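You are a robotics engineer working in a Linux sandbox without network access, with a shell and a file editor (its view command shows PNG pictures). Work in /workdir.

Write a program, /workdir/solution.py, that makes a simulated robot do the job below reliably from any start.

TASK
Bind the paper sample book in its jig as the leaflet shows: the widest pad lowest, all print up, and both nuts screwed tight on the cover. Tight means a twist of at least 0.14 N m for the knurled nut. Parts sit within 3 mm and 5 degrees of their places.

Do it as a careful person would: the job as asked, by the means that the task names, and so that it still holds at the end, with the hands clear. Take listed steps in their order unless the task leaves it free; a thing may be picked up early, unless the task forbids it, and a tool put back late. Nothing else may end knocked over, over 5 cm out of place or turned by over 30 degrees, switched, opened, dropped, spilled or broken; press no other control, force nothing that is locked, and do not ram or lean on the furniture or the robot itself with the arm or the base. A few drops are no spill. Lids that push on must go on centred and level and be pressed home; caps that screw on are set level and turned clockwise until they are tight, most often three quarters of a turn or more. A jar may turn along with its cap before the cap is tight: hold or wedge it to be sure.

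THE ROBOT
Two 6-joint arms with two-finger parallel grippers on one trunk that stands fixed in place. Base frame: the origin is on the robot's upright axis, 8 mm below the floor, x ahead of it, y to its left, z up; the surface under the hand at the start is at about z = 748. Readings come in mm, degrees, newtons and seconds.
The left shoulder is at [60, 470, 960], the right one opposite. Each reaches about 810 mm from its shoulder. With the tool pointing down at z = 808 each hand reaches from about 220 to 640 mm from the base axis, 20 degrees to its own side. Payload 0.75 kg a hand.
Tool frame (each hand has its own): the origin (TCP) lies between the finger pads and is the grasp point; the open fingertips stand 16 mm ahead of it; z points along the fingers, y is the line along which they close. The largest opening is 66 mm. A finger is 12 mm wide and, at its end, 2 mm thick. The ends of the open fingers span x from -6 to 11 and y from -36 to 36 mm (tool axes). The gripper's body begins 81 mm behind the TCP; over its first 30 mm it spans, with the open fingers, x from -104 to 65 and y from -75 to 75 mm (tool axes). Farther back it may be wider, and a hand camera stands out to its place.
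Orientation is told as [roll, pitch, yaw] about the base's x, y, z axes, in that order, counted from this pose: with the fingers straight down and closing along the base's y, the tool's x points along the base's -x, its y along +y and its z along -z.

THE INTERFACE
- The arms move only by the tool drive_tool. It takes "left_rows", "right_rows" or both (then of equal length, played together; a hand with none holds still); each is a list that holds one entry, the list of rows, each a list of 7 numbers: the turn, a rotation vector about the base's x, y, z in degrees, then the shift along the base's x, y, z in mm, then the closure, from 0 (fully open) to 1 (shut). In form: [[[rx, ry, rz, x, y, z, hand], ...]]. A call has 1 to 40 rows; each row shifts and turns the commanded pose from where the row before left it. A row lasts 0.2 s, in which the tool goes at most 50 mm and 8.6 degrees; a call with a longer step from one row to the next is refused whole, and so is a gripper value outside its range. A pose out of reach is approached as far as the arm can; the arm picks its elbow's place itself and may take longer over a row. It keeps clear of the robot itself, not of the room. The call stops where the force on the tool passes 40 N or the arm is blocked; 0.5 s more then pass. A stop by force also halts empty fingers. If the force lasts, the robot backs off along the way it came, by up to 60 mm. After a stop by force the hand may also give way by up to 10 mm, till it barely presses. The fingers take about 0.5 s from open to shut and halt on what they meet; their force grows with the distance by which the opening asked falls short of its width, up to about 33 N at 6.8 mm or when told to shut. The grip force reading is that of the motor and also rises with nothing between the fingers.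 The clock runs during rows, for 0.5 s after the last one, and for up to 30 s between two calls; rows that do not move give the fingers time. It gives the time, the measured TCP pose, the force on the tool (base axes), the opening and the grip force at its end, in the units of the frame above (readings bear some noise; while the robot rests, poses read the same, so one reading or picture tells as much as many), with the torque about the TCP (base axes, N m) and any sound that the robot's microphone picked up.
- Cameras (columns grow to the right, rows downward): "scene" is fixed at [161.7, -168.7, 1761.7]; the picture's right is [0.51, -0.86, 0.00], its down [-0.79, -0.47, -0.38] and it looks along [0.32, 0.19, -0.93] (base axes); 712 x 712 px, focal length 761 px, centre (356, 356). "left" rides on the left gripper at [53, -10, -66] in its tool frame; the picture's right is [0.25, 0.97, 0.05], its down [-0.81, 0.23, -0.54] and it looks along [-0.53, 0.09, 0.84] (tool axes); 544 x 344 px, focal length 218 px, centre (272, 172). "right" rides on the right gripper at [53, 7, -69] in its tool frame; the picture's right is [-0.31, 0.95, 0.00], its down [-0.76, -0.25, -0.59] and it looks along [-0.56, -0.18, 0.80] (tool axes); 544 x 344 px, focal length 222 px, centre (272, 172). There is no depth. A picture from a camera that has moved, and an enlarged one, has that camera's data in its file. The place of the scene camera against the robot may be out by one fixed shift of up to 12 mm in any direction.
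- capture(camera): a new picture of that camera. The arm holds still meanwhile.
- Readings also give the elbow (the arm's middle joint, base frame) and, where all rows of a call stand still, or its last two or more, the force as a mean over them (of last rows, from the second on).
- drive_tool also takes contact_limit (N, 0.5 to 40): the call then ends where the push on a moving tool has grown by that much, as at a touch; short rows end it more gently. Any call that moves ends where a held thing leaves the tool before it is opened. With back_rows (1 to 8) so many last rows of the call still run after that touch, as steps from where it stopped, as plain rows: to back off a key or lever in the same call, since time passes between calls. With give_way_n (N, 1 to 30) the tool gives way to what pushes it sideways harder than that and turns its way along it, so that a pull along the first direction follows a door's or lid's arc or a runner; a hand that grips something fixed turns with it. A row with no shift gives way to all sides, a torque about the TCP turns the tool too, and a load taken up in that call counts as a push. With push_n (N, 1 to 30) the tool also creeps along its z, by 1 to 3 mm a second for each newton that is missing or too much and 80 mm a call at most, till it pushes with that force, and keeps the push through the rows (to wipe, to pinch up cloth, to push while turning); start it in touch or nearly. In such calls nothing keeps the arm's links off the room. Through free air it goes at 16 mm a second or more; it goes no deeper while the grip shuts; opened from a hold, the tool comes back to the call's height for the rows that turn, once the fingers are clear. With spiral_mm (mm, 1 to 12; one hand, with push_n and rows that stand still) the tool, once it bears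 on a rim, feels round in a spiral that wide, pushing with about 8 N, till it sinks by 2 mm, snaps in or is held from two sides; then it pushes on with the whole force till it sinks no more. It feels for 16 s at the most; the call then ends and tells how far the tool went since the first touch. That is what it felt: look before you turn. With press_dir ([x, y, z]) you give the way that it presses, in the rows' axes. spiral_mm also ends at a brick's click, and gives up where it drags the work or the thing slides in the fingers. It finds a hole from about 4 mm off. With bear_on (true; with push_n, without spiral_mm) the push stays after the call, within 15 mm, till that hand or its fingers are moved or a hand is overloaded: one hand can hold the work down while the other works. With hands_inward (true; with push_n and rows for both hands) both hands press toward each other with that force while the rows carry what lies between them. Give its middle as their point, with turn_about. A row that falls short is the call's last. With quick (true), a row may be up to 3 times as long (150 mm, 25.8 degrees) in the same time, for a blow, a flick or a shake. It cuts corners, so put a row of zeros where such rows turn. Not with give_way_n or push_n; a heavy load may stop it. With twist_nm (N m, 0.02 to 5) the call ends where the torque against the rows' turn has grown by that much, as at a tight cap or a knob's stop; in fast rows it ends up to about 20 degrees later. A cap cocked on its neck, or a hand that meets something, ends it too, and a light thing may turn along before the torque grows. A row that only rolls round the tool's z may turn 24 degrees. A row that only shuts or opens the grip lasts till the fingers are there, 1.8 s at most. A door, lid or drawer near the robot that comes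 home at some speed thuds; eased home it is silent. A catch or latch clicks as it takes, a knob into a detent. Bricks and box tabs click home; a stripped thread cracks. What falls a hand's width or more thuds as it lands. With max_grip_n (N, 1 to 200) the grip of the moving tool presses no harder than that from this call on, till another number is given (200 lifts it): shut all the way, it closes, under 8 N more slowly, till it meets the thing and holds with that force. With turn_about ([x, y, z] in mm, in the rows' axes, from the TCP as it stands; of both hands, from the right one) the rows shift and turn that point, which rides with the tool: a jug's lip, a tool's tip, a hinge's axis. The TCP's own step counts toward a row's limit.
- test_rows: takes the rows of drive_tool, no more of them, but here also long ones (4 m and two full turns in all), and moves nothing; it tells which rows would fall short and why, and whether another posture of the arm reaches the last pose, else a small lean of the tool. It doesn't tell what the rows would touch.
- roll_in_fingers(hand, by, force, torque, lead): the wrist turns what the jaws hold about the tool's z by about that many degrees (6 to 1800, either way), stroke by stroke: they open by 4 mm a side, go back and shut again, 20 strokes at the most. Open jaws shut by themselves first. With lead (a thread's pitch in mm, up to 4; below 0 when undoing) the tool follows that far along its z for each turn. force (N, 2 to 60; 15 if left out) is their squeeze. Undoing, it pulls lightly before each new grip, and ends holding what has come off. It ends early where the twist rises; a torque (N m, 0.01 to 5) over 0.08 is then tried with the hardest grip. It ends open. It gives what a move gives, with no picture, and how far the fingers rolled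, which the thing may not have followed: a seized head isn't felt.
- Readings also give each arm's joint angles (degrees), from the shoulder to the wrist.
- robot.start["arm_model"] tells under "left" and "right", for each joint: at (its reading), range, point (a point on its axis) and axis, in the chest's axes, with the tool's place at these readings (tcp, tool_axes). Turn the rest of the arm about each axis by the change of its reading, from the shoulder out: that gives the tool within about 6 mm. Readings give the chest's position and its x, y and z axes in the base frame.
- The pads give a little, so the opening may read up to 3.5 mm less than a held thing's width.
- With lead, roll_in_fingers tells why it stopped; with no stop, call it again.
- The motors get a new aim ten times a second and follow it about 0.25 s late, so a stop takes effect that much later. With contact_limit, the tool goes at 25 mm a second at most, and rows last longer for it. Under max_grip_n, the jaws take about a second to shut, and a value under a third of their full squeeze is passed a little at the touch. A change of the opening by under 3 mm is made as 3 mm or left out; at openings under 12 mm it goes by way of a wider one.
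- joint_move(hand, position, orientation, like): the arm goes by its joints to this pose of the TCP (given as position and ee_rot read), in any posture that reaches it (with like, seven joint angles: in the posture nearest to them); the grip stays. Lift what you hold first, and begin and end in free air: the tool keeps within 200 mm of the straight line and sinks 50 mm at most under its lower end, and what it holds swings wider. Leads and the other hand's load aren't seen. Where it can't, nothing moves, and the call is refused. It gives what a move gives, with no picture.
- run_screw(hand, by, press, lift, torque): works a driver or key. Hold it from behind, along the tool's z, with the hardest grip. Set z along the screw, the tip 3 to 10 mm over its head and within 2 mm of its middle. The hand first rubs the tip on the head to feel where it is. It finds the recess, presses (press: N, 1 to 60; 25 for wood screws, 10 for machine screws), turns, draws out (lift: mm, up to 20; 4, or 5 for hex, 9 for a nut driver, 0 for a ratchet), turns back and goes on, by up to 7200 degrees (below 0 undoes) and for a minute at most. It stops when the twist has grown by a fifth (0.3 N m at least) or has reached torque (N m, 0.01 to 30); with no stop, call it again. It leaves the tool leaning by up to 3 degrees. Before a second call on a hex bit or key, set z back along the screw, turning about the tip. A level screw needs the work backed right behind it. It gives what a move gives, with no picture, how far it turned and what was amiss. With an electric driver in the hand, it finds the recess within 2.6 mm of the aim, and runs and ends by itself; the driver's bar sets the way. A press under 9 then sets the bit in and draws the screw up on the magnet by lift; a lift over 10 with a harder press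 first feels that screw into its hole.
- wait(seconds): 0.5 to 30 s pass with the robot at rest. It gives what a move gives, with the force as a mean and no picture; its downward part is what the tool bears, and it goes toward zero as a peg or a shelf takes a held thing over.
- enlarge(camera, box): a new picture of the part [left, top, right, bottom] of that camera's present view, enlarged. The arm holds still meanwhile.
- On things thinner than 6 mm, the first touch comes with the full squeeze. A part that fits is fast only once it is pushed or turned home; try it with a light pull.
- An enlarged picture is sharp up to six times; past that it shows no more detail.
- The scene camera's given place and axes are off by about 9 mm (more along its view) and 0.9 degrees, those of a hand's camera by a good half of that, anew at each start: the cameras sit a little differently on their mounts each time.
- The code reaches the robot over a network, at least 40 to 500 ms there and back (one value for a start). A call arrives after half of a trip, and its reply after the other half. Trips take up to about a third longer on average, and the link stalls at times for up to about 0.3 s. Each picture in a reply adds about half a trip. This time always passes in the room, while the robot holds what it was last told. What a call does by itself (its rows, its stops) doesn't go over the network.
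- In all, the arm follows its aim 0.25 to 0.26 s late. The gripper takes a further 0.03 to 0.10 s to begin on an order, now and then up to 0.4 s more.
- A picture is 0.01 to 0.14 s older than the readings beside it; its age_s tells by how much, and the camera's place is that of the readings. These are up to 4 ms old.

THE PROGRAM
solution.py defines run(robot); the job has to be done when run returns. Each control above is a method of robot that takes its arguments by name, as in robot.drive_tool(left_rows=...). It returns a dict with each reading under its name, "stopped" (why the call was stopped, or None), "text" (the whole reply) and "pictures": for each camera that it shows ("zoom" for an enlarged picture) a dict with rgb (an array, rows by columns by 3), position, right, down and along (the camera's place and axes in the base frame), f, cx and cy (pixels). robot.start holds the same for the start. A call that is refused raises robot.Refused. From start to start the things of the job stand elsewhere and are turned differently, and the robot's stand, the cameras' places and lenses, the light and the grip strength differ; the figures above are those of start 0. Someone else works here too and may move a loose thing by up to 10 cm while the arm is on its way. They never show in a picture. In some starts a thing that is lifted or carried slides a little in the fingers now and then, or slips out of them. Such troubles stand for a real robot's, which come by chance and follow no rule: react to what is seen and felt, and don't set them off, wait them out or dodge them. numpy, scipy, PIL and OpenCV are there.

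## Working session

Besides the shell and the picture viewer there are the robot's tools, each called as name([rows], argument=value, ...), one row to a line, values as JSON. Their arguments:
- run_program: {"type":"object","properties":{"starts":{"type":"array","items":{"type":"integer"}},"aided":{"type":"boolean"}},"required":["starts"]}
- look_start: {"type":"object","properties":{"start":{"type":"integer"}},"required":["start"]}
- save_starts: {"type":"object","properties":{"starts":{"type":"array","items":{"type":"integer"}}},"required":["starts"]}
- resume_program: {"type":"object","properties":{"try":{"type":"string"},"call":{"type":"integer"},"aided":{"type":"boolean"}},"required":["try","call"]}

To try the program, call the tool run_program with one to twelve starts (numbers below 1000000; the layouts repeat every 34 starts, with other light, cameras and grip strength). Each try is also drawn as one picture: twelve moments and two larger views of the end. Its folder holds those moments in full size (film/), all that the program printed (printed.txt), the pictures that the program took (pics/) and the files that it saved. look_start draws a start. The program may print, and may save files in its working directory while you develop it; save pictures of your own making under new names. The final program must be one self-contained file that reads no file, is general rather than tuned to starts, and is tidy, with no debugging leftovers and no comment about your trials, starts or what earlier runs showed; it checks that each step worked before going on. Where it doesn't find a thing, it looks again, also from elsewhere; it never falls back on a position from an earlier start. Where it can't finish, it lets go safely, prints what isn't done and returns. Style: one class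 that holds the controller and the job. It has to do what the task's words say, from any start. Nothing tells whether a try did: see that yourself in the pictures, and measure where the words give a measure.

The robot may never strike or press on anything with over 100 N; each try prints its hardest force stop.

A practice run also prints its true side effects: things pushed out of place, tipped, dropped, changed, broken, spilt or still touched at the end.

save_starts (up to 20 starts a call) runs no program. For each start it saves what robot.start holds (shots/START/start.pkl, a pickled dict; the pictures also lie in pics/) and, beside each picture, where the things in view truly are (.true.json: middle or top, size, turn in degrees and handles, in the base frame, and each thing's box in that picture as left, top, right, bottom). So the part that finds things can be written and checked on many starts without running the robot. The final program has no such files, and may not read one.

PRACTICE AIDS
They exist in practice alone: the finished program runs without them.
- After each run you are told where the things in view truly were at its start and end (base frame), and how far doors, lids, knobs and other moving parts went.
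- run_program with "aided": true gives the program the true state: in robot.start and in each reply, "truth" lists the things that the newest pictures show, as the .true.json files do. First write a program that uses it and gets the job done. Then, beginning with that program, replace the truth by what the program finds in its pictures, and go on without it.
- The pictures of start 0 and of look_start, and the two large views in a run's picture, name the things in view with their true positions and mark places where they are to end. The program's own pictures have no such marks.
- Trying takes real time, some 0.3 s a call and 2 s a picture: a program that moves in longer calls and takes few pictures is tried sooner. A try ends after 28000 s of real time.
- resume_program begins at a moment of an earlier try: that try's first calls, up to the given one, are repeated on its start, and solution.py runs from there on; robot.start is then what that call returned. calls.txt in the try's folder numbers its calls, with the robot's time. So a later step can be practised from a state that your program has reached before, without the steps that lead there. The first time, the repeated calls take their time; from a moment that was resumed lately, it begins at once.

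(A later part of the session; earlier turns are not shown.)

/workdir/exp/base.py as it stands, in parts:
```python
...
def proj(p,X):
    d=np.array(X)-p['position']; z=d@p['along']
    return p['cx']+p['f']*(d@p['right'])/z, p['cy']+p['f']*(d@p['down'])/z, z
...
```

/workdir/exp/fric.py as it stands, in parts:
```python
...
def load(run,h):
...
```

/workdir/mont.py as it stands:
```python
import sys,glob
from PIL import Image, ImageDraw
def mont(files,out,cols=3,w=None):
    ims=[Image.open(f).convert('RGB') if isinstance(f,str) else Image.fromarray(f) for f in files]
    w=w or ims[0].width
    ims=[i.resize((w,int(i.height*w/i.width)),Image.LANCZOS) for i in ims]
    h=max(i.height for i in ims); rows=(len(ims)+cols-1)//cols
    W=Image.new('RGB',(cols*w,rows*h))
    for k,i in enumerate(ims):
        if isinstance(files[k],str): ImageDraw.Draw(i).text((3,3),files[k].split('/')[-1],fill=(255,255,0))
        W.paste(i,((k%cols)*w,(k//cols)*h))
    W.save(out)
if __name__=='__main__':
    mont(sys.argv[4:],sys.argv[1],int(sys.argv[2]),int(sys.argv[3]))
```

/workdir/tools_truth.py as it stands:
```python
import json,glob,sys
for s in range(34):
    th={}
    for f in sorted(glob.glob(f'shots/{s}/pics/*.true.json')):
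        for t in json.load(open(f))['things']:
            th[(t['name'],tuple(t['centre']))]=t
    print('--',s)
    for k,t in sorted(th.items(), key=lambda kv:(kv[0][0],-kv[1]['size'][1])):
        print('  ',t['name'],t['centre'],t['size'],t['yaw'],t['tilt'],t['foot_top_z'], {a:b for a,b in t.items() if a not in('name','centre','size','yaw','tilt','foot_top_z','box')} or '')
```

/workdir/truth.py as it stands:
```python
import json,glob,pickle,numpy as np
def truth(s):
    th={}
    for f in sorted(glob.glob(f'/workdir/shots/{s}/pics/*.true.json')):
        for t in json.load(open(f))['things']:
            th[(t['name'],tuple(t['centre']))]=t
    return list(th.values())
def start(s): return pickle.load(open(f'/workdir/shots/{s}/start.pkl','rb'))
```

View /workdir/start0/pics/000_scene.png

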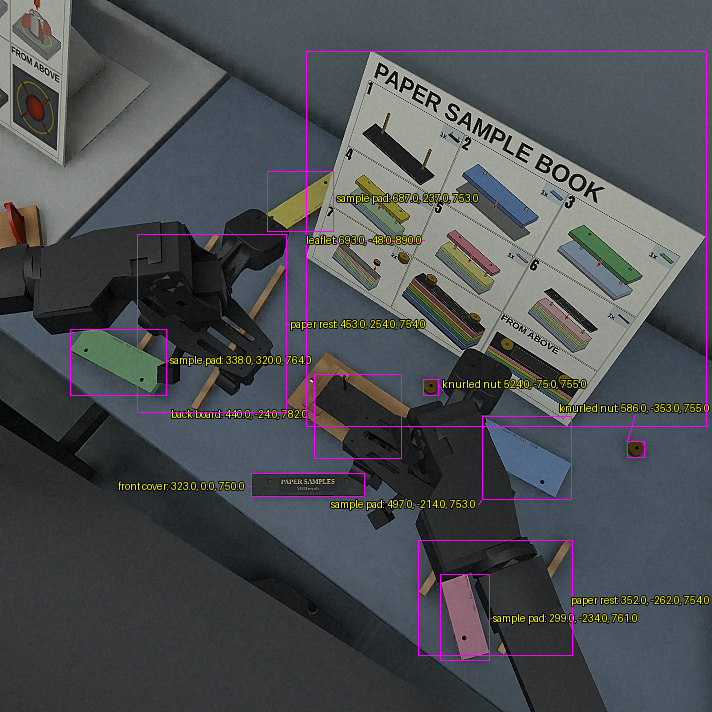

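```bash
cd /workdir; python3 tools_truth.py | head -150; ls runs/010_start26/pics | head -30; python3 mont.py pics/a.png 2 900 start0/pics/000_left.png start0/pics/000_right.png shots/7/pics/000_left.png shots/7/pics/000_right.png
```

```text
-- 0
   back board [440.0, -24.0, 782.0] [149.0, 52.0, 52.0] -96.0 0 [756.0, 808.0] 
   front cover [323.0, 0.0, 750.0] [149.0, 30.0, 4.0] -59.0 0 [748.0, 752.0] 
   knurled nut [586.0, -353.0, 755.0] [21.0, 21.0, 13.0] 63.0 0 [748.0, 761.0] 
   knurled nut [524.0, -75.0, 755.0] [21.0, 21.0, 13.0] 2.0 0 [748.0, 761.0] 
   leaflet [693.0, -48.0, 890.0] [448.0, 205.0, 283.0] -96.0 0 [748.0, 1031.0] 
   paper rest [453.0, 254.0, 754.0] [125.0, 249.0, 12.0] -87.0 180 [748.0, 760.0] 
   paper rest [352.0, -262.0, 754.0] [125.0, 164.0, 12.0] -96.0 0 [748.0, 760.0] 
   sample pad [497.0, -214.0, 753.0] [149.0, 52.0, 9.0] 90.0 0 [748.0, 757.0] 
   sample pad [338.0, 320.0, 764.0] [149.0, 47.0, 9.0] 91.0 8 [748.0, 779.0] 
   sample pad [687.0, 237.0, 753.0] [149.0, 41.0, 9.0] -22.0 0 [748.0, 757.0] 
   sample pad [299.0, -234.0, 761.0] [149.0, 35.0, 9.0] 44.0 7 [748.0, 774.0] 
-- 1
   back board [458.0, -42.0, 769.0] [149.0, 52.0, 52.0] -92.0 0 [743.0, 795.0] 
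   front cover [598.0, 215.0, 737.0] [149.0, 30.0, 4.0] -91.0 0 [736.0, 739.0] 
   knurled nut [520.0, -120.0, 742.0] [20.0, 20.0, 13.0] 36.0 0 [736.0, 749.0] 
   knurled nut [599.0, -284.0, 742.0] [20.0, 20.0, 13.0] 79.0 0 [736.0, 749.0] 
   paper rest [447.0, 204.0, 742.0] [126.0, 253.0, 13.0] -92.0 0 [736.0, 748.0] 
   paper rest [383.0, -284.0, 741.0] [123.0, 161.0, 12.0] -92.0 0 [736.0, 747.0] 
   sample pad [332.0, -96.0, 740.0] [149.0, 52.0, 9.0] 32.0 0 [736.0, 745.0] 
   sample pad [327.0, 98.0, 748.0] [149.0, 47.0, 9.0] 97.0 6 [736.0, 761.0] 
   sample pad [545.0, 198.0, 753.0] [149.0, 41.0, 9.0] 77.0 0 [748.0, 758.0] 
   sample pad [519.0, -370.0, 740.0] [149.0, 35.0, 9.0] 107.0 0 [736.0, 745.0] 
-- 2
   back board [438.0, -33.0, 778.0] [157.0, 55.0, 55.0] -95.0 0 [751.0, 806.0] 
   front cover [400.0, 305.0, 745.0] [157.0, 31.0, 4.0] 143.0 0 [743.0, 747.0] 
   knurled nut [286.0, -11.0, 750.0] [22.0, 22.0, 14.0] 45.0 0 [743.0, 757.0] 
   knurled nut [346.0, -421.0, 750.0] [22.0, 22.0, 14.0] -142.0 0 [743.0, 757.0] 
   paper rest [468.0, 249.0, 749.0] [134.0, 268.0, 13.0] 57.0 180 [743.0, 756.0] 
   paper rest [351.0, -271.0, 749.0] [128.0, 168.0, 13.0] -95.0 0 [743.0, 755.0] 
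   sample pad [537.0, -62.0, 748.0] [157.0, 55.0, 10.0] 91.0 0 [743.0, 753.0] 
   sample pad [348.0, 102.0, 752.0] [157.0, 49.0, 10.0] -2.0 11 [743.0, 762.0] 
   sample pad [521.0, 130.0, 760.0] [157.0, 43.0, 10.0] 136.0 19 [743.0, 776.0] 
   sample pad [537.0, -332.0, 748.0] [157.0, 37.0, 10.0] 10.0 0 [743.0, 753.0] 
-- 3
   back board [418.0, 93.0, 769.0] [158.0, 55.0, 55.0] -88.0 0 [741.0, 796.0] 
   front cover [424.0, 347.0, 744.0] [158.0, 32.0, 4.0] -103.0 6 [733.0, 754.0] 
   knurled nut [522.0, -147.0, 740.0] [22.0, 22.0, 14.0] -107.0 0 [733.0, 747.0] 
   knurled nut [480.0, 168.0, 740.0] [22.0, 22.0, 14.0] -73.0 0 [733.0, 747.0] 
   leaflet [672.0, 101.0, 874.0] [444.0, 204.0, 281.0] -88.0 0 [733.0, 1014.0] 
   paper rest [411.0, 379.0, 739.0] [139.0, 277.0, 11.0] -73.0 0 [733.0, 745.0] 
   paper rest [393.0, -141.0, 739.0] [134.0, 176.0, 12.0] -85.0 0 [733.0, 745.0] 
   sample pad [376.0, -207.0, 750.0] [158.0, 55.0, 10.0] -14.0 0 [745.0, 755.0] 
   sample pad [316.0, 365.0, 744.0] [158.0, 49.0, 10.0] 40.0 7 [733.0, 756.0] 
   sample pad [580.0, 401.0, 745.0] [158.0, 43.0, 10.0] -150.0 10 [733.0, 756.0] 
   sample pad [558.0, -284.0, 738.0] [158.0, 38.0, 10.0] -102.0 0 [733.0, 743.0] 
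-- 4
   back board [409.0, -25.0, 766.0] [148.0, 52.0, 52.0] -88.0 0 [740.0, 792.0] 
   front cover [390.0, 260.0, 746.0] [148.0, 30.0, 4.0] 98.0 0 [744.0, 748.0] 
   knurled nut [249.0, 47.0, 739.0] [20.0, 20.0, 13.0] -15.0 0 [733.0, 746.0] 
   knurled nut [289.0, -19.0, 739.0] [20.0, 20.0, 13.0] -79.0 0 [733.0, 746.0] 
   leaflet [662.0, -14.0, 872.0] [443.0, 203.0, 280.0] -88.0 0 [733.0, 1012.0] 
   paper rest [385.0, 260.0, 738.0] [139.0, 277.0, 12.0] -82.0 0 [733.0, 744.0] 
   paper rest [346.0, -313.0, 738.0] [131.0, 171.0, 11.0] -69.0 180 [733.0, 744.0] 
   sample pad [506.0, -236.0, 737.0] [148.0, 52.0, 9.0] -80.0 0 [733.0, 742.0] 
   sample pad [259.0, 258.0, 749.0] [148.0, 46.0, 9.0] -89.0 0 [744.0, 753.0] 
   sample pad [518.0, 303.0, 745.0] [148.0, 41.0, 9.0] -87.0 6 [733.0, 758.0] 
   sample pad [302.0, -180.0, 737.0] [148.0, 35.0, 9.0] -19.0 0 [733.0, 742.0] 
-- 5
   back board [482.0, 94.0, 780.0] [156.0, 55.0, 55.0] -92.0 0 [752.0, 807.0] 
   front cover [552.0, 157.0, 750.0] [156.0, 31.0, 4.0] 92.0 15 [744.0, 756.0] 
   knurled nut [292.0, -151.0, 751.0] [22.0, 22.0, 14.0] 17.0 0 [744.0, 758.0] 
   knurled nut [491.0, -81.0, 751.0] [22.0, 22.0, 14.0] -35.0 0 [744.0, 758.0] 
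   paper rest [475.0, 376.0, 750.0] [126.0, 253.0, 12.0] -94.0 0 [744.0, 756.0] 
   paper rest [488.0, -209.0, 750.0] [139.0, 182.0, 12.0] -116.0 0 [744.0, 757.0] 
   sample pad [485.0, -271.0, 761.0] [156.0, 55.0, 10.0] -140.0 8 [744.0, 778.0] 
   sample pad [392.0, 320.0, 761.0] [156.0, 49.0, 10.0] 86.0 0 [756.0, 766.0] 
   sample pad [522.0, 293.0, 758.0] [156.0, 43.0, 10.0] -159.0 10 [744.0, 772.0] 
   sample pad [370.0, 100.0, 749.0] [156.0, 37.0, 10.0] 79.0 0 [744.0, 754.0] 
-- 6
   back board [443.0, 0.0, 783.0] [157.0, 55.0, 55.0] -97.0 0 [756.0, 811.0] 
   front cover [401.0, -247.0, 761.0] [157.0, 31.0, 4.0] 79.0 5 [752.0, 770.0] 
   knurled nut [541.0, -84.0, 755.0] [22.0, 22.0, 14.0] 92.0 0 [748.0, 762.0] 
   leaflet [686.0, -32.0, 882.0] [424.0, 195.0, 268.0] -97.0 0 [748.0, 1016.0] 
   paper rest [393.0, -285.0, 754.0] [127.0, 253.0, 13.0] -98.0 0 [748.0, 761.0] 
   paper rest [434.0, 307.0, 754.0] [137.0, 179.0, 12.0] -106.0 0 [748.0, 760.0] 
   sample pad [304.0, -300.0, 762.0] [157.0, 55.0, 10.0] 124.0 7 [748.0, 777.0] 
   sample pad [482.0, 256.0, 763.0] [157.0, 49.0, 10.0] 113.0 6 [750.0, 775.0] 
   sample pad [564.0, 335.0, 753.0] [157.0, 43.0, 10.0] -128.0 0 [748.0, 758.0] 
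   sample pad [290.0, -116.0, 762.0] [157.0, 37.0, 10.0] 83.0 7 [748.0, 776.0] 
-- 7
   back board [462.0, 41.0, 774.0] [154.0, 54.0, 54.0] -91.0 0 [747.0, 801.0] 
   front cover [546.0, -44.0, 741.0] [154.0, 31.0, 4.0] 77.0 0 [739.0, 743.0] 
   knurled nut [391.0, 6.0, 746.0] [21.0, 21.0, 13.0] 143.0 0 [739.0, 752.0] 
   knurled nut [606.0, -271.0, 746.0] [21.0, 21.0, 13.0] 52.0 0 [739.0, 752.0] 
   leaflet [722.0, 27.0, 873.0] [424.0, 195.0, 268.0] -92.0 0 [739.0, 1007.0] 
   paper rest [448.0, 324.0, 745.0] [135.0, 271.0, 13.0] -88.0 0 [739.0, 752.0] 
   paper rest [429.0, -216.0, 745.0] [131.0, 172.0, 11.0] -125.0 0 [739.0, 750.0] 
   sample pad [342.0, 39.0, 744.0] [154.0, 54.0, 10.0] 61.0 0 [739.0, 749.0] 
   sample pad [392.0, 264.0, 757.0] [154.0, 48.0, 10.0] 99.0 0 [752.0, 762.0] 
   sample pad [641.0, 364.0, 744.0] [154.0, 42.0, 10.0] -81.0 0 [739.0, 749.0] 
   sample pad [439.0, -324.0, 753.0] [154.0, 37.0, 10.0] -138.0 7 [739.0, 767.0] 
-- 8
-- 9
   back board [455.0, 34.0, 770.0] [154.0, 54.0, 54.0] -87.0 0 [743.0, 797.0] 
   front cover [477.0, 368.0, 749.0] [154.0, 31.0, 4.0] 47.0 0 [747.0, 751.0] 
   knurled nut [540.0, -82.0, 742.0] [21.0, 21.0, 14.0] 132.0 0 [736.0, 749.0] 
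   knurled nut [343.0, -125.0, 742.0] [21.0, 21.0, 14.0] -158.0 0 [736.0, 749.0] 
   leaflet [708.0, 47.0, 869.0] [423.0, 194.0, 267.0] -87.0 0 [736.0, 1003.0] 
   paper rest [460.0, 313.0, 741.0] [126.0, 252.0, 11.0] -122.0 0 [736.0, 747.0] 
   paper rest [421.0, -214.0, 742.0] [136.0, 177.0, 12.0] -72.0 0 [736.0, 748.0] 
   sample pad [676.0, -300.0, 741.0] [154.0, 54.0, 10.0] 126.0 0 [736.0, 745.0] 
   sample pad [542.0, 193.0, 750.0] [154.0, 48.0, 10.0] -111.0 23 [736.0, 763.0] 
   sample pad [322.0, 82.0, 741.0] [154.0, 42.0, 10.0] 79.0 0 [736.0, 745.0] 
   sample pad [407.0, -144.0, 753.0] [154.0, 37.0, 10.0] 82.0 4 [743.0, 762.0] 
-- 10
   back board [408.0, 75.0, 776.0] [150.0, 53.0, 53.0] -87.0 0 [750.0, 803.0] 
   front cover [391.0, 360.0, 754.0] [150.0, 30.0, 4.0] 47.0 7 [743.0, 765.0] 
   knurled nut [484.0, -80.0, 749.0] [21.0, 21.0, 13.0] -127.0 0 [743.0, 756.0] 
   knurled nut [536.0, 87.0, 749.0] [21.0, 21.0, 13.0] 111.0 0 [743.0, 756.0] 
   leaflet [672.0, 74.0, 872.0] [408.0, 187.0, 258.0] -88.0 0 [743.0, 1000.0] 
   paper rest [400.0, 316.0, 748.0] [132.0, 263.0, 11.0] -106.0 0 [743.0, 754.0] 
   paper rest [360.0, -185.0, 749.0] [128.0, 168.0, 13.0] -92.0 0 [743.0, 755.0] 
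   rocket fin [229.0, 702.0, 773.0] [51.0, 12.0, 49.0] -93.0 0 [748.0, 797.0] 
   rocket fin [175.0, 705.0, 773.0] [51.0, 12.0, 49.0] -93.0 0 [748.0, 797.0] 
   sample pad [353.0, -139.0, 759.0] [150.0, 53.0, 9.0] 140.0 9 [743.0, 774.0] 
   sample pad [288.0, 369.0, 759.0] [150.0, 47.0, 9.0] -84.0 0 [754.0, 763.0] 
   sample pad [579.0, 381.0, 753.0] [150.0, 41.0, 9.0] 12.0 6 [743.0, 764.0] 
   sample pad [302.0, 59.0, 747.0] [150.0, 36.0, 9.0] -88.0 0 [743.0, 752.0] 
-- 11
   back board [413.0, 14.0, 774.0] [160.0, 56.0, 56.0] -93.0 0 [746.0, 802.0] 
   front cover [409.0, 294.0, 751.0] [160.0, 32.0, 4.0] -88.0 0 [749.0, 753.0] 
   knurled nut [512.0, 98.0, 745.0] [22.0, 22.0, 14.0] -41.0 0 [738.0, 752.0] 
   knurled nut [640.0, -223.0, 745.0] [22.0, 22.0, 14.0] -123.0 0 [738.0, 752.0] 
   leaflet [656.0, 46.0, 878.0] [445.0, 204.0, 281.0] -93.0 0 [738.0, 1019.0] 
   paper rest [402.0, 297.0, 744.0] [125.0, 250.0, 11.0] -91.0 0 [738.0, 749.0] 
   paper rest [323.0, -244.0, 744.0] [138.0, 180.0, 12.0] -89.0 180 [738.0, 750.0] 
   sample pad [354.0, -201.0, 755.0] [160.0, 56.0, 10.0] -57.0 8 [738.0, 771.0] 
   sample pad [461.0, 371.0, 753.0] [160.0, 50.0, 10.0] -88.0 7 [738.0, 768.0] 
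   sample pad [299.0, 33.0, 743.0] [160.0, 44.0, 10.0] -95.0 0 [738.0, 748.0] 
   sample pad [481.0, -303.0, 743.0] [160.0, 38.0, 10.0] 103.0 0 [738.0, 748.0] 
-- 12
   back board [510.0, 10.0, 782.0] [159.0, 56.0, 56.0] -92.0 0 [754.0, 810.0] 
   front cover [368.0, 53.0, 748.0] [159.0, 32.0, 4.0] 98.0 0 [746.0, 750.0] 
   knurled nut [422.0, -106.0, 753.0] [22.0, 22.0, 14.0] 133.0 0 [746.0, 760.0] 
   knurled nut [422.0, 27.0, 753.0] [22.0, 22.0, 14.0] 79.0 0 [746.0, 760.0] 
   paper rest [503.0, 282.0, 752.0] [129.0, 258.0, 12.0] -100.0 0 [746.0, 758.0] 
   paper rest [455.0, -290.0, 752.0] [122.0, 159.0, 12.0] -117.0 0 [746.0, 758.0] 
   sample pad [417.0, -226.0, 761.0] [159.0, 56.0, 10.0] -143.0 7 [746.0, 777.0] 
   sample pad [405.0, 231.0, 762.0] [159.0, 50.0, 10.0] -50.0 9 [746.0, 779.0] 
   sample pad [597.0, 209.0, 763.0] [159.0, 44.0, 10.0] 94.0 0 [758.0, 768.0] 
   sample pad [592.0, -164.0, 751.0] [159.0, 38.0, 10.0] 82.0 0 [746.0, 756.0] 
-- 13
   back board [474.0, -12.0, 780.0] [154.0, 54.0, 54.0] -93.0 0 [753.0, 807.0] 
   front cover [359.0, 52.0, 748.0] [154.0, 31.0, 4.0] -60.0 0 [746.0, 749.0] 
   knurled nut [428.0, -376.0, 752.0] [21.0, 21.0, 13.0] -9.0 0 [746.0, 759.0] 
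   knurled nut [344.0, -137.0, 752.0] [21.0, 21.0, 13.0] 38.0 0 [746.0, 759.0] 
   leaflet [714.0, -65.0, 882.0] [432.0, 198.0, 273.0] -91.0 0 [746.0, 1019.0] 
   paper rest [527.0, 269.0, 752.0] [125.0, 249.0, 13.0] -89.0 0 [746.0, 758.0] 
   paper rest [399.0, -253.0, 751.0] [139.0, 181.0, 12.0] -93.0 0 [746.0, 757.0] 
000_left.json
000_left.png
000_right.json
000_right.png
000_scene.json
000_scene.png
003_scene.json
003_scene.png
004_zoom.json
004_zoom.png
006_zoom.json
006_zoom.png
009_zoom.json
009_zoom.png
011_zoom.json
011_zoom.png
013_zoom.json
013_zoom.png
016_zoom.json
016_zoom.png
019_zoom.json
019_zoom.png
022_zoom.json
022_zoom.png
026_zoom.json
026_zoom.png
030_zoom.json
030_zoom.png
032_zoom.json
032_zoom.pngTraceback (most recent call last):
  File "/workdir/tools_truth.py", line 9, in <module>
    print('  ',t['name'],t['centre'],t['size'],t['yaw'],t['tilt'],t['foot_top_z'], {a:b for a,b in t.items() if a not in('name','centre','size','yaw','tilt','foot_top_z','box')} or '')
    ~~~~~^^^^^^^^^^^^^^^^^^^^^^^^^^^^^^^^^^^^^^^^^^^^^^^^^^^^^^^^^^^^^^^^^^^^^^^^^^^^^^^^^^^^^^^^^^^^^^^^^^^^^^^^^^^^^^^^^^^^^^^^^^^^^^^^^^^^^^^^^^^^^^^^^^^^^^^^^^^^^^^^^^^^^^^^^^^^^^^
BrokenPipeError: [Errno 32] Broken pipe
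```

View /workdir/pics/a.png

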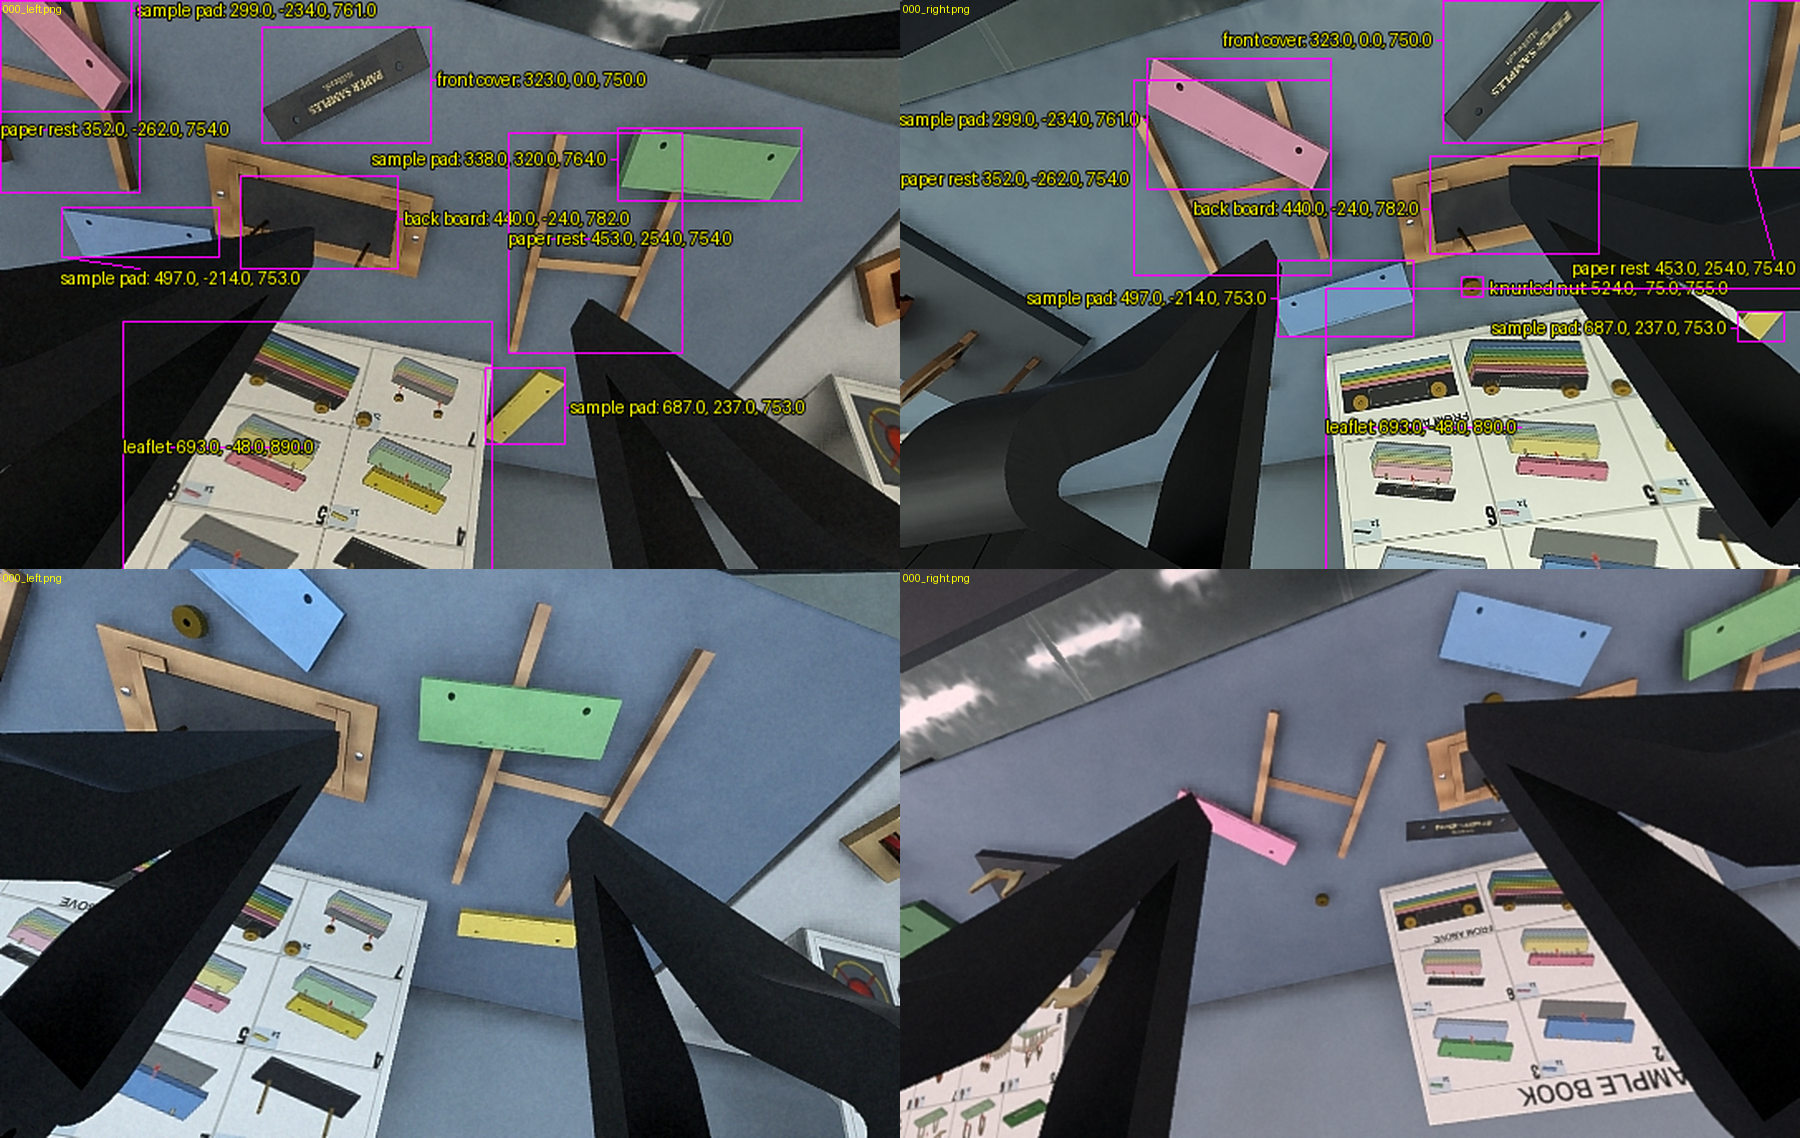

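```bash
cd /workdir; cat > exp/col.py <<'E'
import sys; sys.path.insert(0,'/workdir'); sys.path.insert(0,'/workdir/exp')
from truth import *; from vis import *
import collections
S=collections.defaultdict(list)
def feat(im):
    l=np.log(im.astype(np.float32)+6); return np.stack([l[...,0]-l[...,1],(l[...,0]+l[...,1])/2-l[...,2],l.mean(-1)],-1)
for s in list(range(34))+[34,35,40,41,56,64,65,68]:
    d=start(s)
    for h in ('left','right'):
        try: th=json.load(open(f'shots/{s}/pics/000_{h}.true.json'))['things']
        except: continue
        p=d['pictures'][h]; im=cv2.GaussianBlur(p['rgb'],(0,0),.8); F=feat(im)
        X,Y=np.meshgrid(np.arange(330,560,4),np.arange(-300,300,4)); u,v,z=proj(p,np.stack([X,Y,X*0+742],-1).reshape(-1,3)); ok=(u>0)&(u<543)&(v>0)&(v<343)&(z>0)
        c=im[v[ok].astype(int),u[ok].astype(int)]; c=c[(c.max(1)>55)&(c[:,2]>c[:,0])]; tab=np.median(c,0); ref=feat(tab); S['tableabs'].append(tab); S['table'].append(ref)
        G=F-ref
        for t in th:
            n=t['name']
            if n=='sample pad': n='pad%d'%(round((t['size'][1]/t['size'][0]*160-38)/6)*6+38)
            elif n not in('front cover','knurled nut','paper rest','leaflet','back board'): continue
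            l,tp,r,b=[int(x) for x in t['box']]; g=G[max(tp,0):b,max(l,0):r].reshape(-1,3); a=im[max(tp,0):b,max(l,0):r].reshape(-1,3)
            m={'pad56':(g[:,2]>.25)&(g[:,1]<-.03),'pad50':(g[:,0]<-.12)&(g[:,1]>.2),'pad44':(g[:,1]>.6)&(g[:,0]<.3)&(g[:,2]>0),'pad38':(g[:,0]>.3)&(g[:,1]<.5)&(g[:,2]>0),'front cover':(g[:,1]>.12)&(g[:,1]<.4)&(g[:,2]<-.1)&(g[:,2]>-1.1),'back board':(g[:,1]>.12)&(g[:,1]<.4)&(g[:,2]<-.1)&(g[:,2]>-1.1),'knurled nut':(g[:,1]>.7)&(g[:,2]<-.1),'paper rest':(g[:,1]>.5)&(g[:,0]>.27)&(g[:,2]>-.2),'leaflet':(g[:,2]>.35)}[n]
            if m.sum()>(25 if n=='knurled nut' else 200): S[n].append(np.median(g[m],0))
for k,v in sorted(S.items()):
    v=np.array(v); print(k,len(v),'med',np.median(v,0),'lo',np.percentile(v,2,0),'hi',np.percentile(v,98,0))
p=start(0)['pictures']['scene']
def bp(u,v,z):
    d=np.array(p['along'])+np.array(p['right'])*(u-p['cx'])/p['f']+np.array(p['down'])*(v-p['cy'])/p['f']; return p['position']+d*(z-p['position'][2])/d[2]
print(bp(372,52,1031),bp(705,236,1031),bp(308,258,748),bp(568,424,748))
E
python3 exp/col.py; python3 - <<'E'
import sys; sys.path.insert(0,'/workdir')
from mont import mont
mont([f'/workdir/shots/{s}/pics/000_{h}.png' for s,h in zip(range(9,33),['left','right']*12)],'/workdir/pics/a.png',4,480)
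E
```

```text
Traceback (most recent call last):
  File "/workdir/exp/col.py", line 20, in <module>
    l,tp,r,b=[int(x) for x in t['box']]; g=G[max(tp,0):b,max(l,0):r].reshape(-1,3); a=im[max(tp,0):b,max(l,0):r].reshape(-1,3)
                              ~^^^^^^^
KeyError: 'box'
```

View /workdir/pics/a.png

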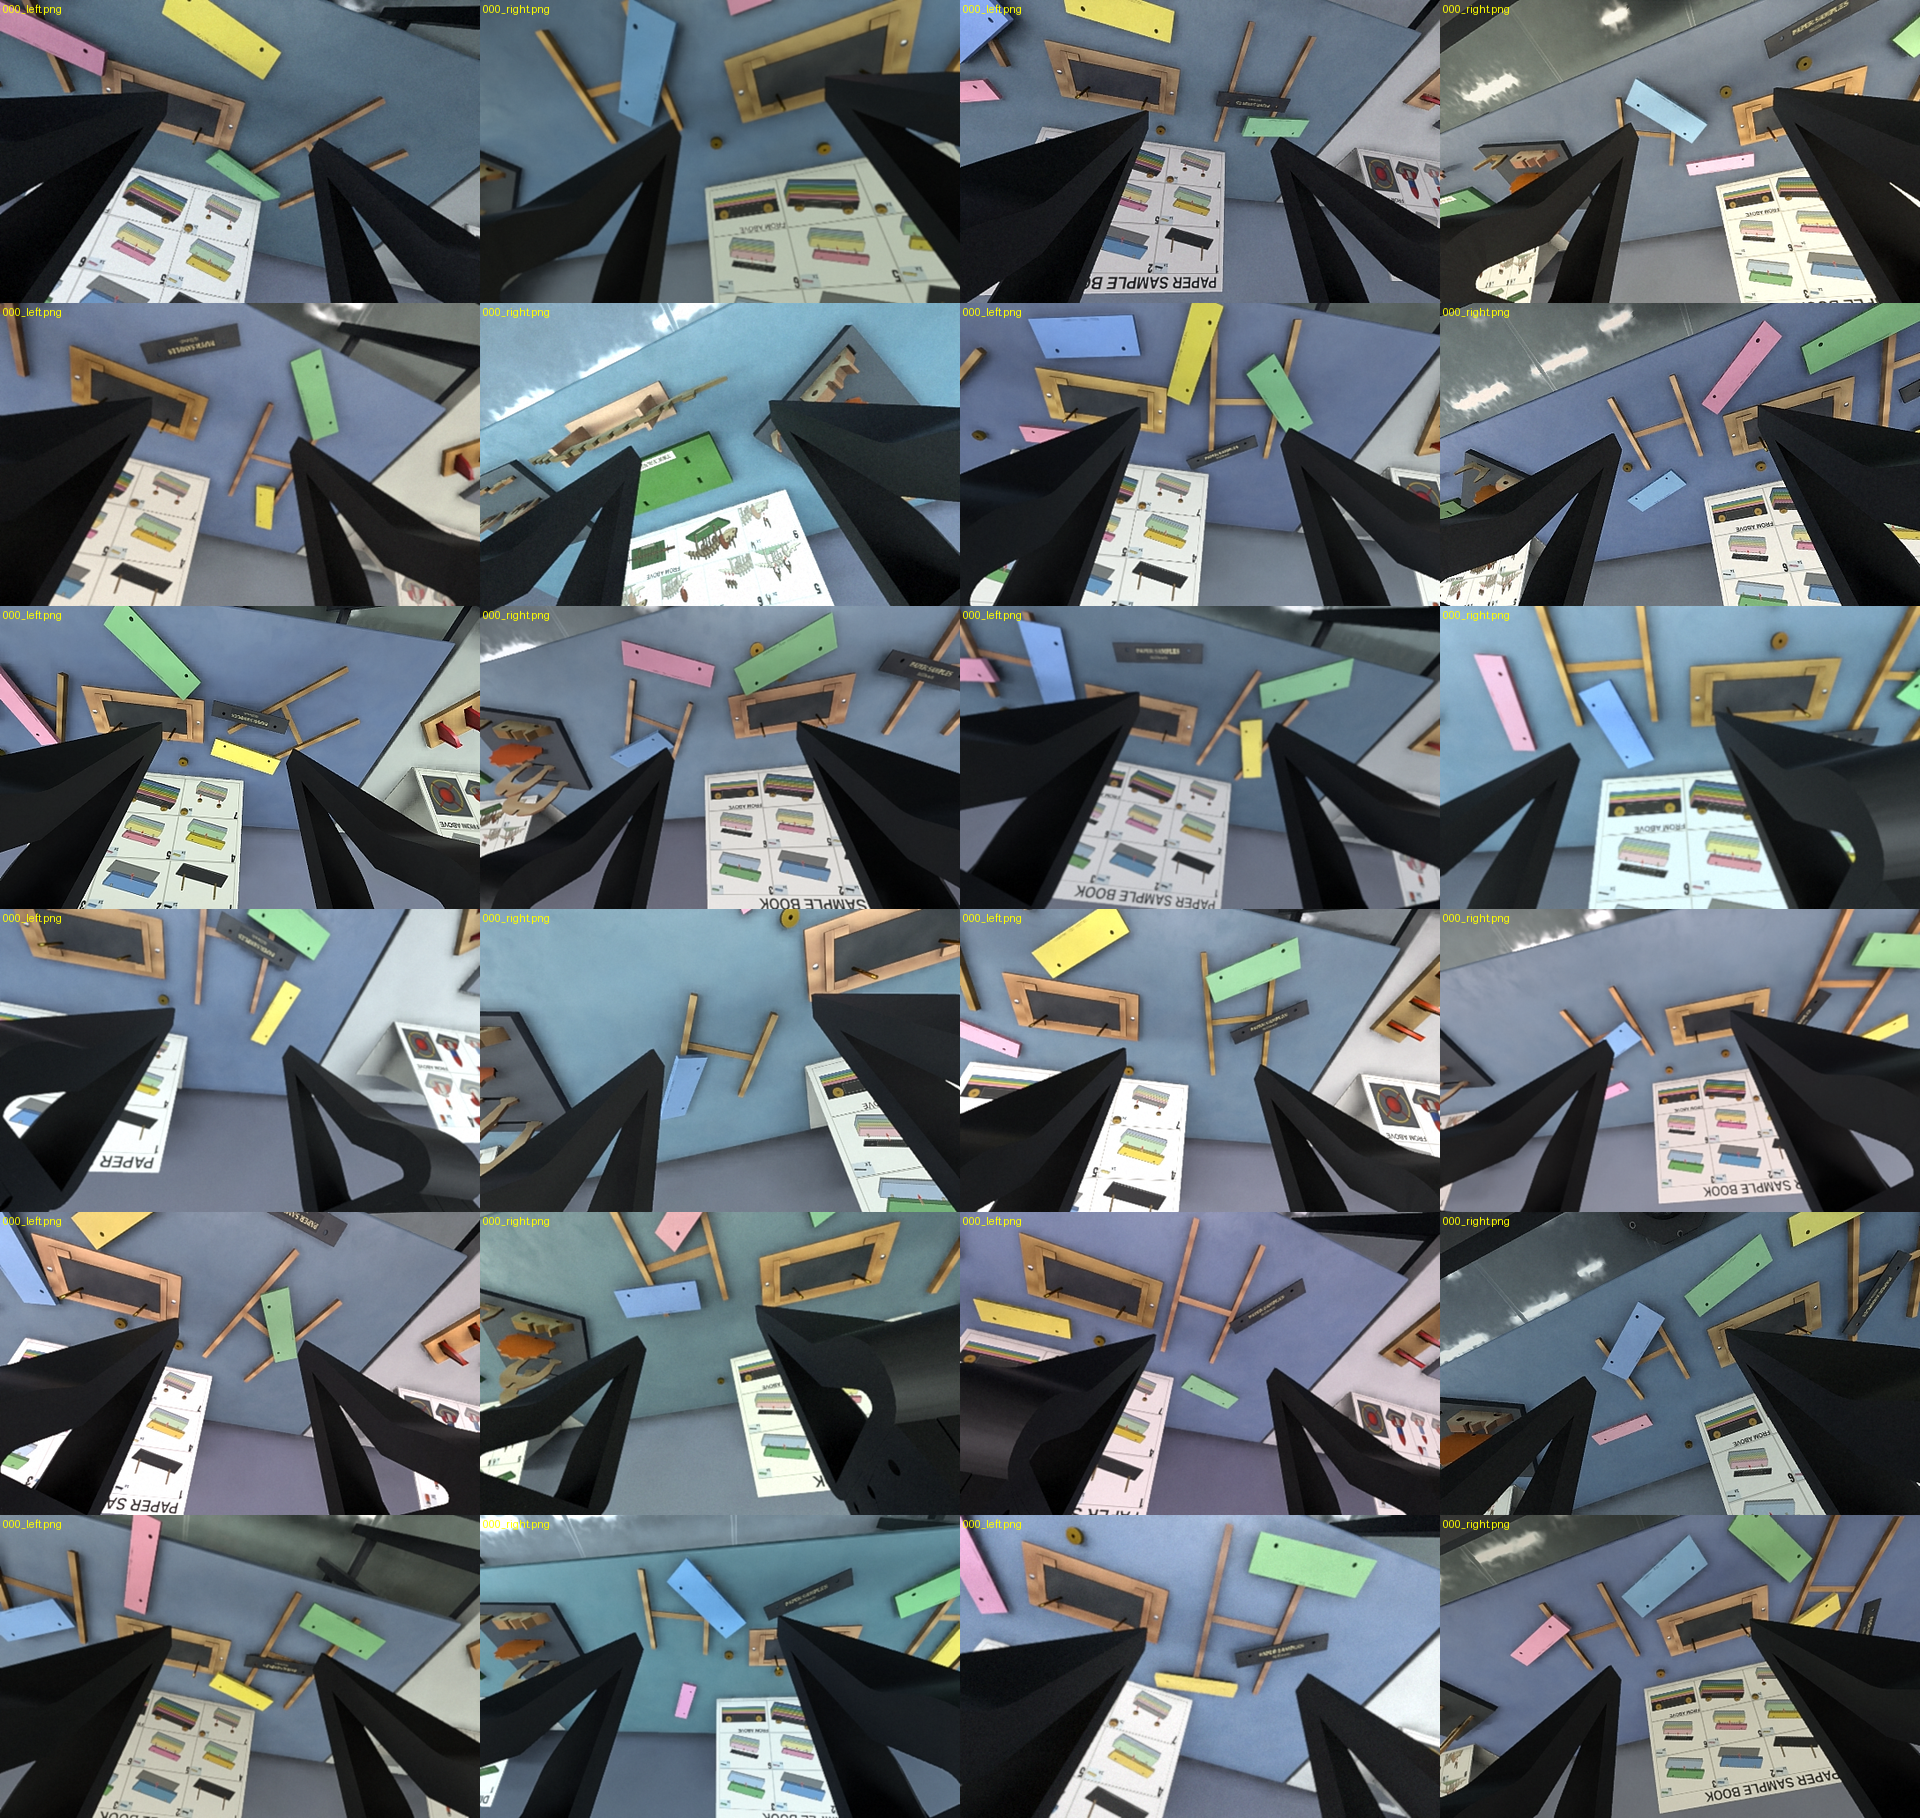

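```bash
cd /workdir; sed -i "s/            n=t\['name'\]/            n=t['name']\n            if 'box' not in t: continue/" exp/col.py; python3 exp/col.py 2>&1 | tail -20; python3 - <<'E'
import sys; sys.path.insert(0,'/workdir'); sys.path.insert(0,'/workdir/exp')
from truth import *
np.set_printoptions(precision=0,suppress=True,linewidth=200)
for s in list(range(34))+[34,35,40,41,42,56,64,65,68,76]:
    d=start(s); T=truth(s); j=[t['centre'] for t in T if t['name']=='back board']; l=[(t['centre'],t['size'],t['yaw']) for t in T if t['name']=='leaflet']
    print(s,np.array(d['left_position']),np.array(d['right_position']),np.array(d['right_ee_rot']),j,l)
E
```

```text
numpy/_core/fromnumeric.py:3860: RuntimeWarning: Mean of empty slice.
  return _methods._mean(a, axis=axis, dtype=dtype,
numpy/_core/_methods.py:136: RuntimeWarning: invalid value encountered in divide
  ret = um.true_divide(
back board 79 med [ 0.14  0.17 -0.71] lo [ 0.04  0.14 -0.97] hi [ 0.21  0.26 -0.46]
front cover 63 med [ 0.13  0.2  -0.57] lo [ 0.05  0.14 -0.79] hi [ 0.23  0.26 -0.32]
knurled nut 87 med [ 0.35  1.05 -0.54] lo [ 0.21  0.87 -0.87] hi [ 0.48  1.48 -0.25]
leaflet 51 med [0.15 0.25 0.57] lo [0.08 0.18 0.38] hi [0.25 0.33 0.81]
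pad38 55 med [0.48 0.25 0.46] lo [0.33 0.13 0.28] hi [0.6  0.35 0.57]
pad44 58 med [0.2  0.91 0.34] lo [0.12 0.65 0.17] hi [0.29 1.13 0.59]
pad50 56 med [-0.17  0.36  0.23] lo [-0.26  0.25 -0.42] hi [-0.12  0.49  0.39]
pad56 52 med [-0.08 -0.13  0.36] lo [-0.19 -0.22  0.26] hi [ 0.03 -0.04  0.51]
paper rest 133 med [0.36 0.64 0.07] lo [ 0.29  0.52 -0.09] hi [0.46 0.9  0.34]
table 82 med [nan nan nan] lo [nan nan nan] hi [nan nan nan]
tableabs 82 med [nan nan nan] lo [nan nan nan] hi [nan nan nan]
[ 778.02  175.98 1031.  ] [ 739.92 -274.28 1031.  ] [618.27 188.68 748.  ] [ 580.76 -261.36  748.  ]
0 [ 338.  104. 1035.] [ 326. -139. 1011.] [-1.  0.  0.] [[440.0, -24.0, 782.0]] [([693.0, -48.0, 890.0], [448.0, 205.0, 283.0], -96.0)]
1 [ 328.  136. 1037.] [ 331. -126. 1029.] [-1.  0.  0.] [[458.0, -42.0, 769.0]] []
2 [ 279.   82. 1083.] [ 271. -102. 1077.] [-0.  0.  0.] [[438.0, -33.0, 778.0]] []
3 [ 367.  326. 1045.] [ 352.  -41. 1033.] [-1.  1.  0.] [[418.0, 93.0, 769.0]] [([672.0, 101.0, 874.0], [444.0, 204.0, 281.0], -88.0)]
4 [ 320.  152. 1041.] [ 279.  -77. 1058.] [-1.  0.  0.] [[409.0, -25.0, 766.0]] [([662.0, -14.0, 872.0], [443.0, 203.0, 280.0], -88.0)]
5 [ 306.  179. 1071.] [ 278.  -83. 1067.] [-1.  0.  0.] [[482.0, 94.0, 780.0]] []
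6 [347.  66. 962.] [ 317. -158. 1076.] [-1.  0.  0.] [[443.0, 0.0, 783.0]] [([686.0, -32.0, 882.0], [424.0, 195.0, 268.0], -97.0)]
7 [359. 214. 988.] [ 263. -122. 1082.] [-1.  0.  0.] [[462.0, 41.0, 774.0]] [([722.0, 27.0, 873.0], [424.0, 195.0, 268.0], -92.0)]
8 [ 319.  154. 1030.] [ 276.  -90. 1054.] [-1.  0.  0.] [] []
9 [330. 130. 986.] [ 330. -128. 1006.] [-1.  0.  0.] [[455.0, 34.0, 770.0]] [([708.0, 47.0, 869.0], [423.0, 194.0, 267.0], -87.0)]
10 [348. 360. 986.] [354. -11. 955.] [-1.  0.  0.] [[408.0, 75.0, 776.0]] [([672.0, 74.0, 872.0], [408.0, 187.0, 258.0], -88.0)]
11 [ 320.  151. 1040.] [ 304. -183. 1079.] [-0.  0.  0.] [[413.0, 14.0, 774.0]] [([656.0, 46.0, 878.0], [445.0, 204.0, 281.0], -93.0)]
12 [330. 130. 990.] [ 327. -137. 1046.] [-1.  0.  0.] [[510.0, 10.0, 782.0]] []
13 [ 336.  113. 1044.] [ 336. -112. 1022.] [-1.  0.  0.] [[474.0, -12.0, 780.0]] [([714.0, -65.0, 882.0], [432.0, 198.0, 273.0], -91.0)]
14 [ 350.  229. 1047.] [ 426. -761.  979.] [2. 2. 0.] [[473.0, 84.0, 766.0]] [([722.0, 119.0, 871.0], [442.0, 203.0, 279.0], -83.0)]
15 [ 337.  248. 1061.] [ 349.  -58. 1024.] [-1.  0.  0.] [[489.0, 77.0, 783.0]] []
16 [ 326.  139. 1003.] [ 321. -151. 1057.] [-1.  0.  0.] [[491.0, -1.0, 774.0]] []
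17 [ 332.  124. 1038.] [ 331. -125. 1014.] [-1.  0.  0.] [[470.0, -31.0, 771.0]] [([722.0, -4.0, 873.0], [437.0, 201.0, 276.0], -84.0)]
18 [ 318.  156. 1064.] [ 333. -120. 1038.] [-1.  0.  0.] [[463.0, -39.0, 783.0]] [([716.0, -65.0, 882.0], [423.0, 194.0, 267.0], -96.0)]
19 [ 328.  134. 1054.] [ 401. -196.  992.] [-0.  1.  0.] [[494.0, 32.0, 783.0]] []
20 [ 328.  135. 1054.] [ 377. -181. 1004.] [-0.  0.  0.] [[452.0, -49.0, 779.0]] [([692.0, -129.0, 889.0], [453.0, 208.0, 286.0], -96.0)]
21 [ 402.  294. 1068.] [347. -72. 993.] [-1.  0.  0.] [[416.0, 77.0, 775.0]] [([669.0, 36.0, 867.0], [401.0, 184.0, 253.0], -92.0)]
22 [ 342.  242. 1079.] [ 391. -149.  980.] [-1.  1.  0.] [[454.0, 59.0, 776.0]] []
23 [ 353.  224. 1052.] [ 286.  -50. 1044.] [-1.  0.  0.] [[468.0, 37.0, 778.0]] []
24 [ 363.  209. 1016.] [ 339. -102. 1030.] [-0.  0.  0.] [[472.0, -44.0, 768.0]] [([725.0, -62.0, 860.0], [395.0, 181.0, 250.0], -94.0)]
25 [ 380.  175. 1002.] [ 266. -116. 1074.] [-1.  0.  0.] [[466.0, -23.0, 776.0]] [([720.0, -34.0, 867.0], [394.0, 181.0, 249.0], -92.0)]
26 [ 318.  156. 1046.] [ 367. -202. 1018.] [-0.  0.  0.] [[451.0, -10.0, 765.0]] [([698.0, -2.0, 864.0], [421.0, 193.0, 266.0], -87.0)]
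27 [ 348.   70. 1035.] [ 385. -320. 1026.] [-0.  1.  0.] [[428.0, -84.0, 770.0]] [([676.0, -129.0, 864.0], [406.0, 186.0, 256.0], -96.0)]
28 [376. 183. 978.] [ 322. -148. 1042.] [-1.  0.  0.] [[469.0, 15.0, 776.0]] [([723.0, 22.0, 879.0], [436.0, 200.0, 275.0], -90.0)]
29 [ 272.  102. 1063.] [ 324. -144. 1034.] [-1.  0.  0.] [[492.0, -7.0, 783.0]] []
30 [ 338.  107. 1001.] [ 323. -145. 1047.] [-1.  0.  0.] [[542.0, -24.0, 774.0]] []
31 [ 340.  100. 1032.] [ 347. -234. 1088.] [-0.  0.  0.] [[431.0, -88.0, 779.0]] [([685.0, -101.0, 878.0], [428.0, 196.0, 270.0], -93.0)]
32 [ 264.  123. 1086.] [ 280.  -73. 1077.] [-1.  0. -0.] [[449.0, -20.0, 778.0]] []
33 [ 330.  129. 1053.] [ 326. -139. 1055.] [-0.  0.  0.] [[507.0, -1.0, 783.0]] []
34 [ 337.  108. 1034.] [ 321. -149. 1033.] [-1.  0.  0.] [[440.0, -24.0, 782.0]] [([693.0, -48.0, 890.0], [448.0, 205.0, 283.0], -96.0)]
35 [ 375.  186. 1017.] [ 324. -142. 1008.] [-1.  0.  0.] [[458.0, -42.0, 769.0]] [([722.0, -11.0, 868.0], [420.0, 193.0, 265.0], -92.0)]
40 [ 331.  127. 1047.] [ 314. -164. 1067.] [-0.  0.  0.] [[443.0, 0.0, 783.0]] [([686.0, -32.0, 882.0], [424.0, 195.0, 268.0], -97.0)]
41 [325. 141. 992.] [ 338. -104. 1002.] [-1.  0.  0.] [[462.0, 41.0, 774.0]] [([722.0, 27.0, 873.0], [424.0, 195.0, 268.0], -92.0)]
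42 [ 366.  203. 1043.] [ 333. -121. 1002.] [-1.  0.  0.] [] []
56 [ 312.  169. 1053.] [ 336. -113. 1051.] [-1.  0.  0.] [[454.0, 59.0, 776.0]] []
64 [ 336.  113. 1047.] [ 262. -124. 1082.] [-1.  0.  0.] [[542.0, -24.0, 774.0]] []
65 [342.  92. 998.] [ 264. -119. 1080.] [-1.  0.  0.] [[431.0, -88.0, 779.0]] [([684.0, -101.0, 878.0], [428.0, 196.0, 270.0], -93.0)]
68 [398. 128. 963.] [ 317. -158. 1038.] [-1.  0.  0.] [[440.0, -24.0, 782.0]] [([693.0, -48.0, 890.0], [448.0, 205.0, 283.0], -96.0)]
76 [ 366.  204. 1042.] [ 279.  -80. 1045.] [-1.  0.  0.] [] []
```

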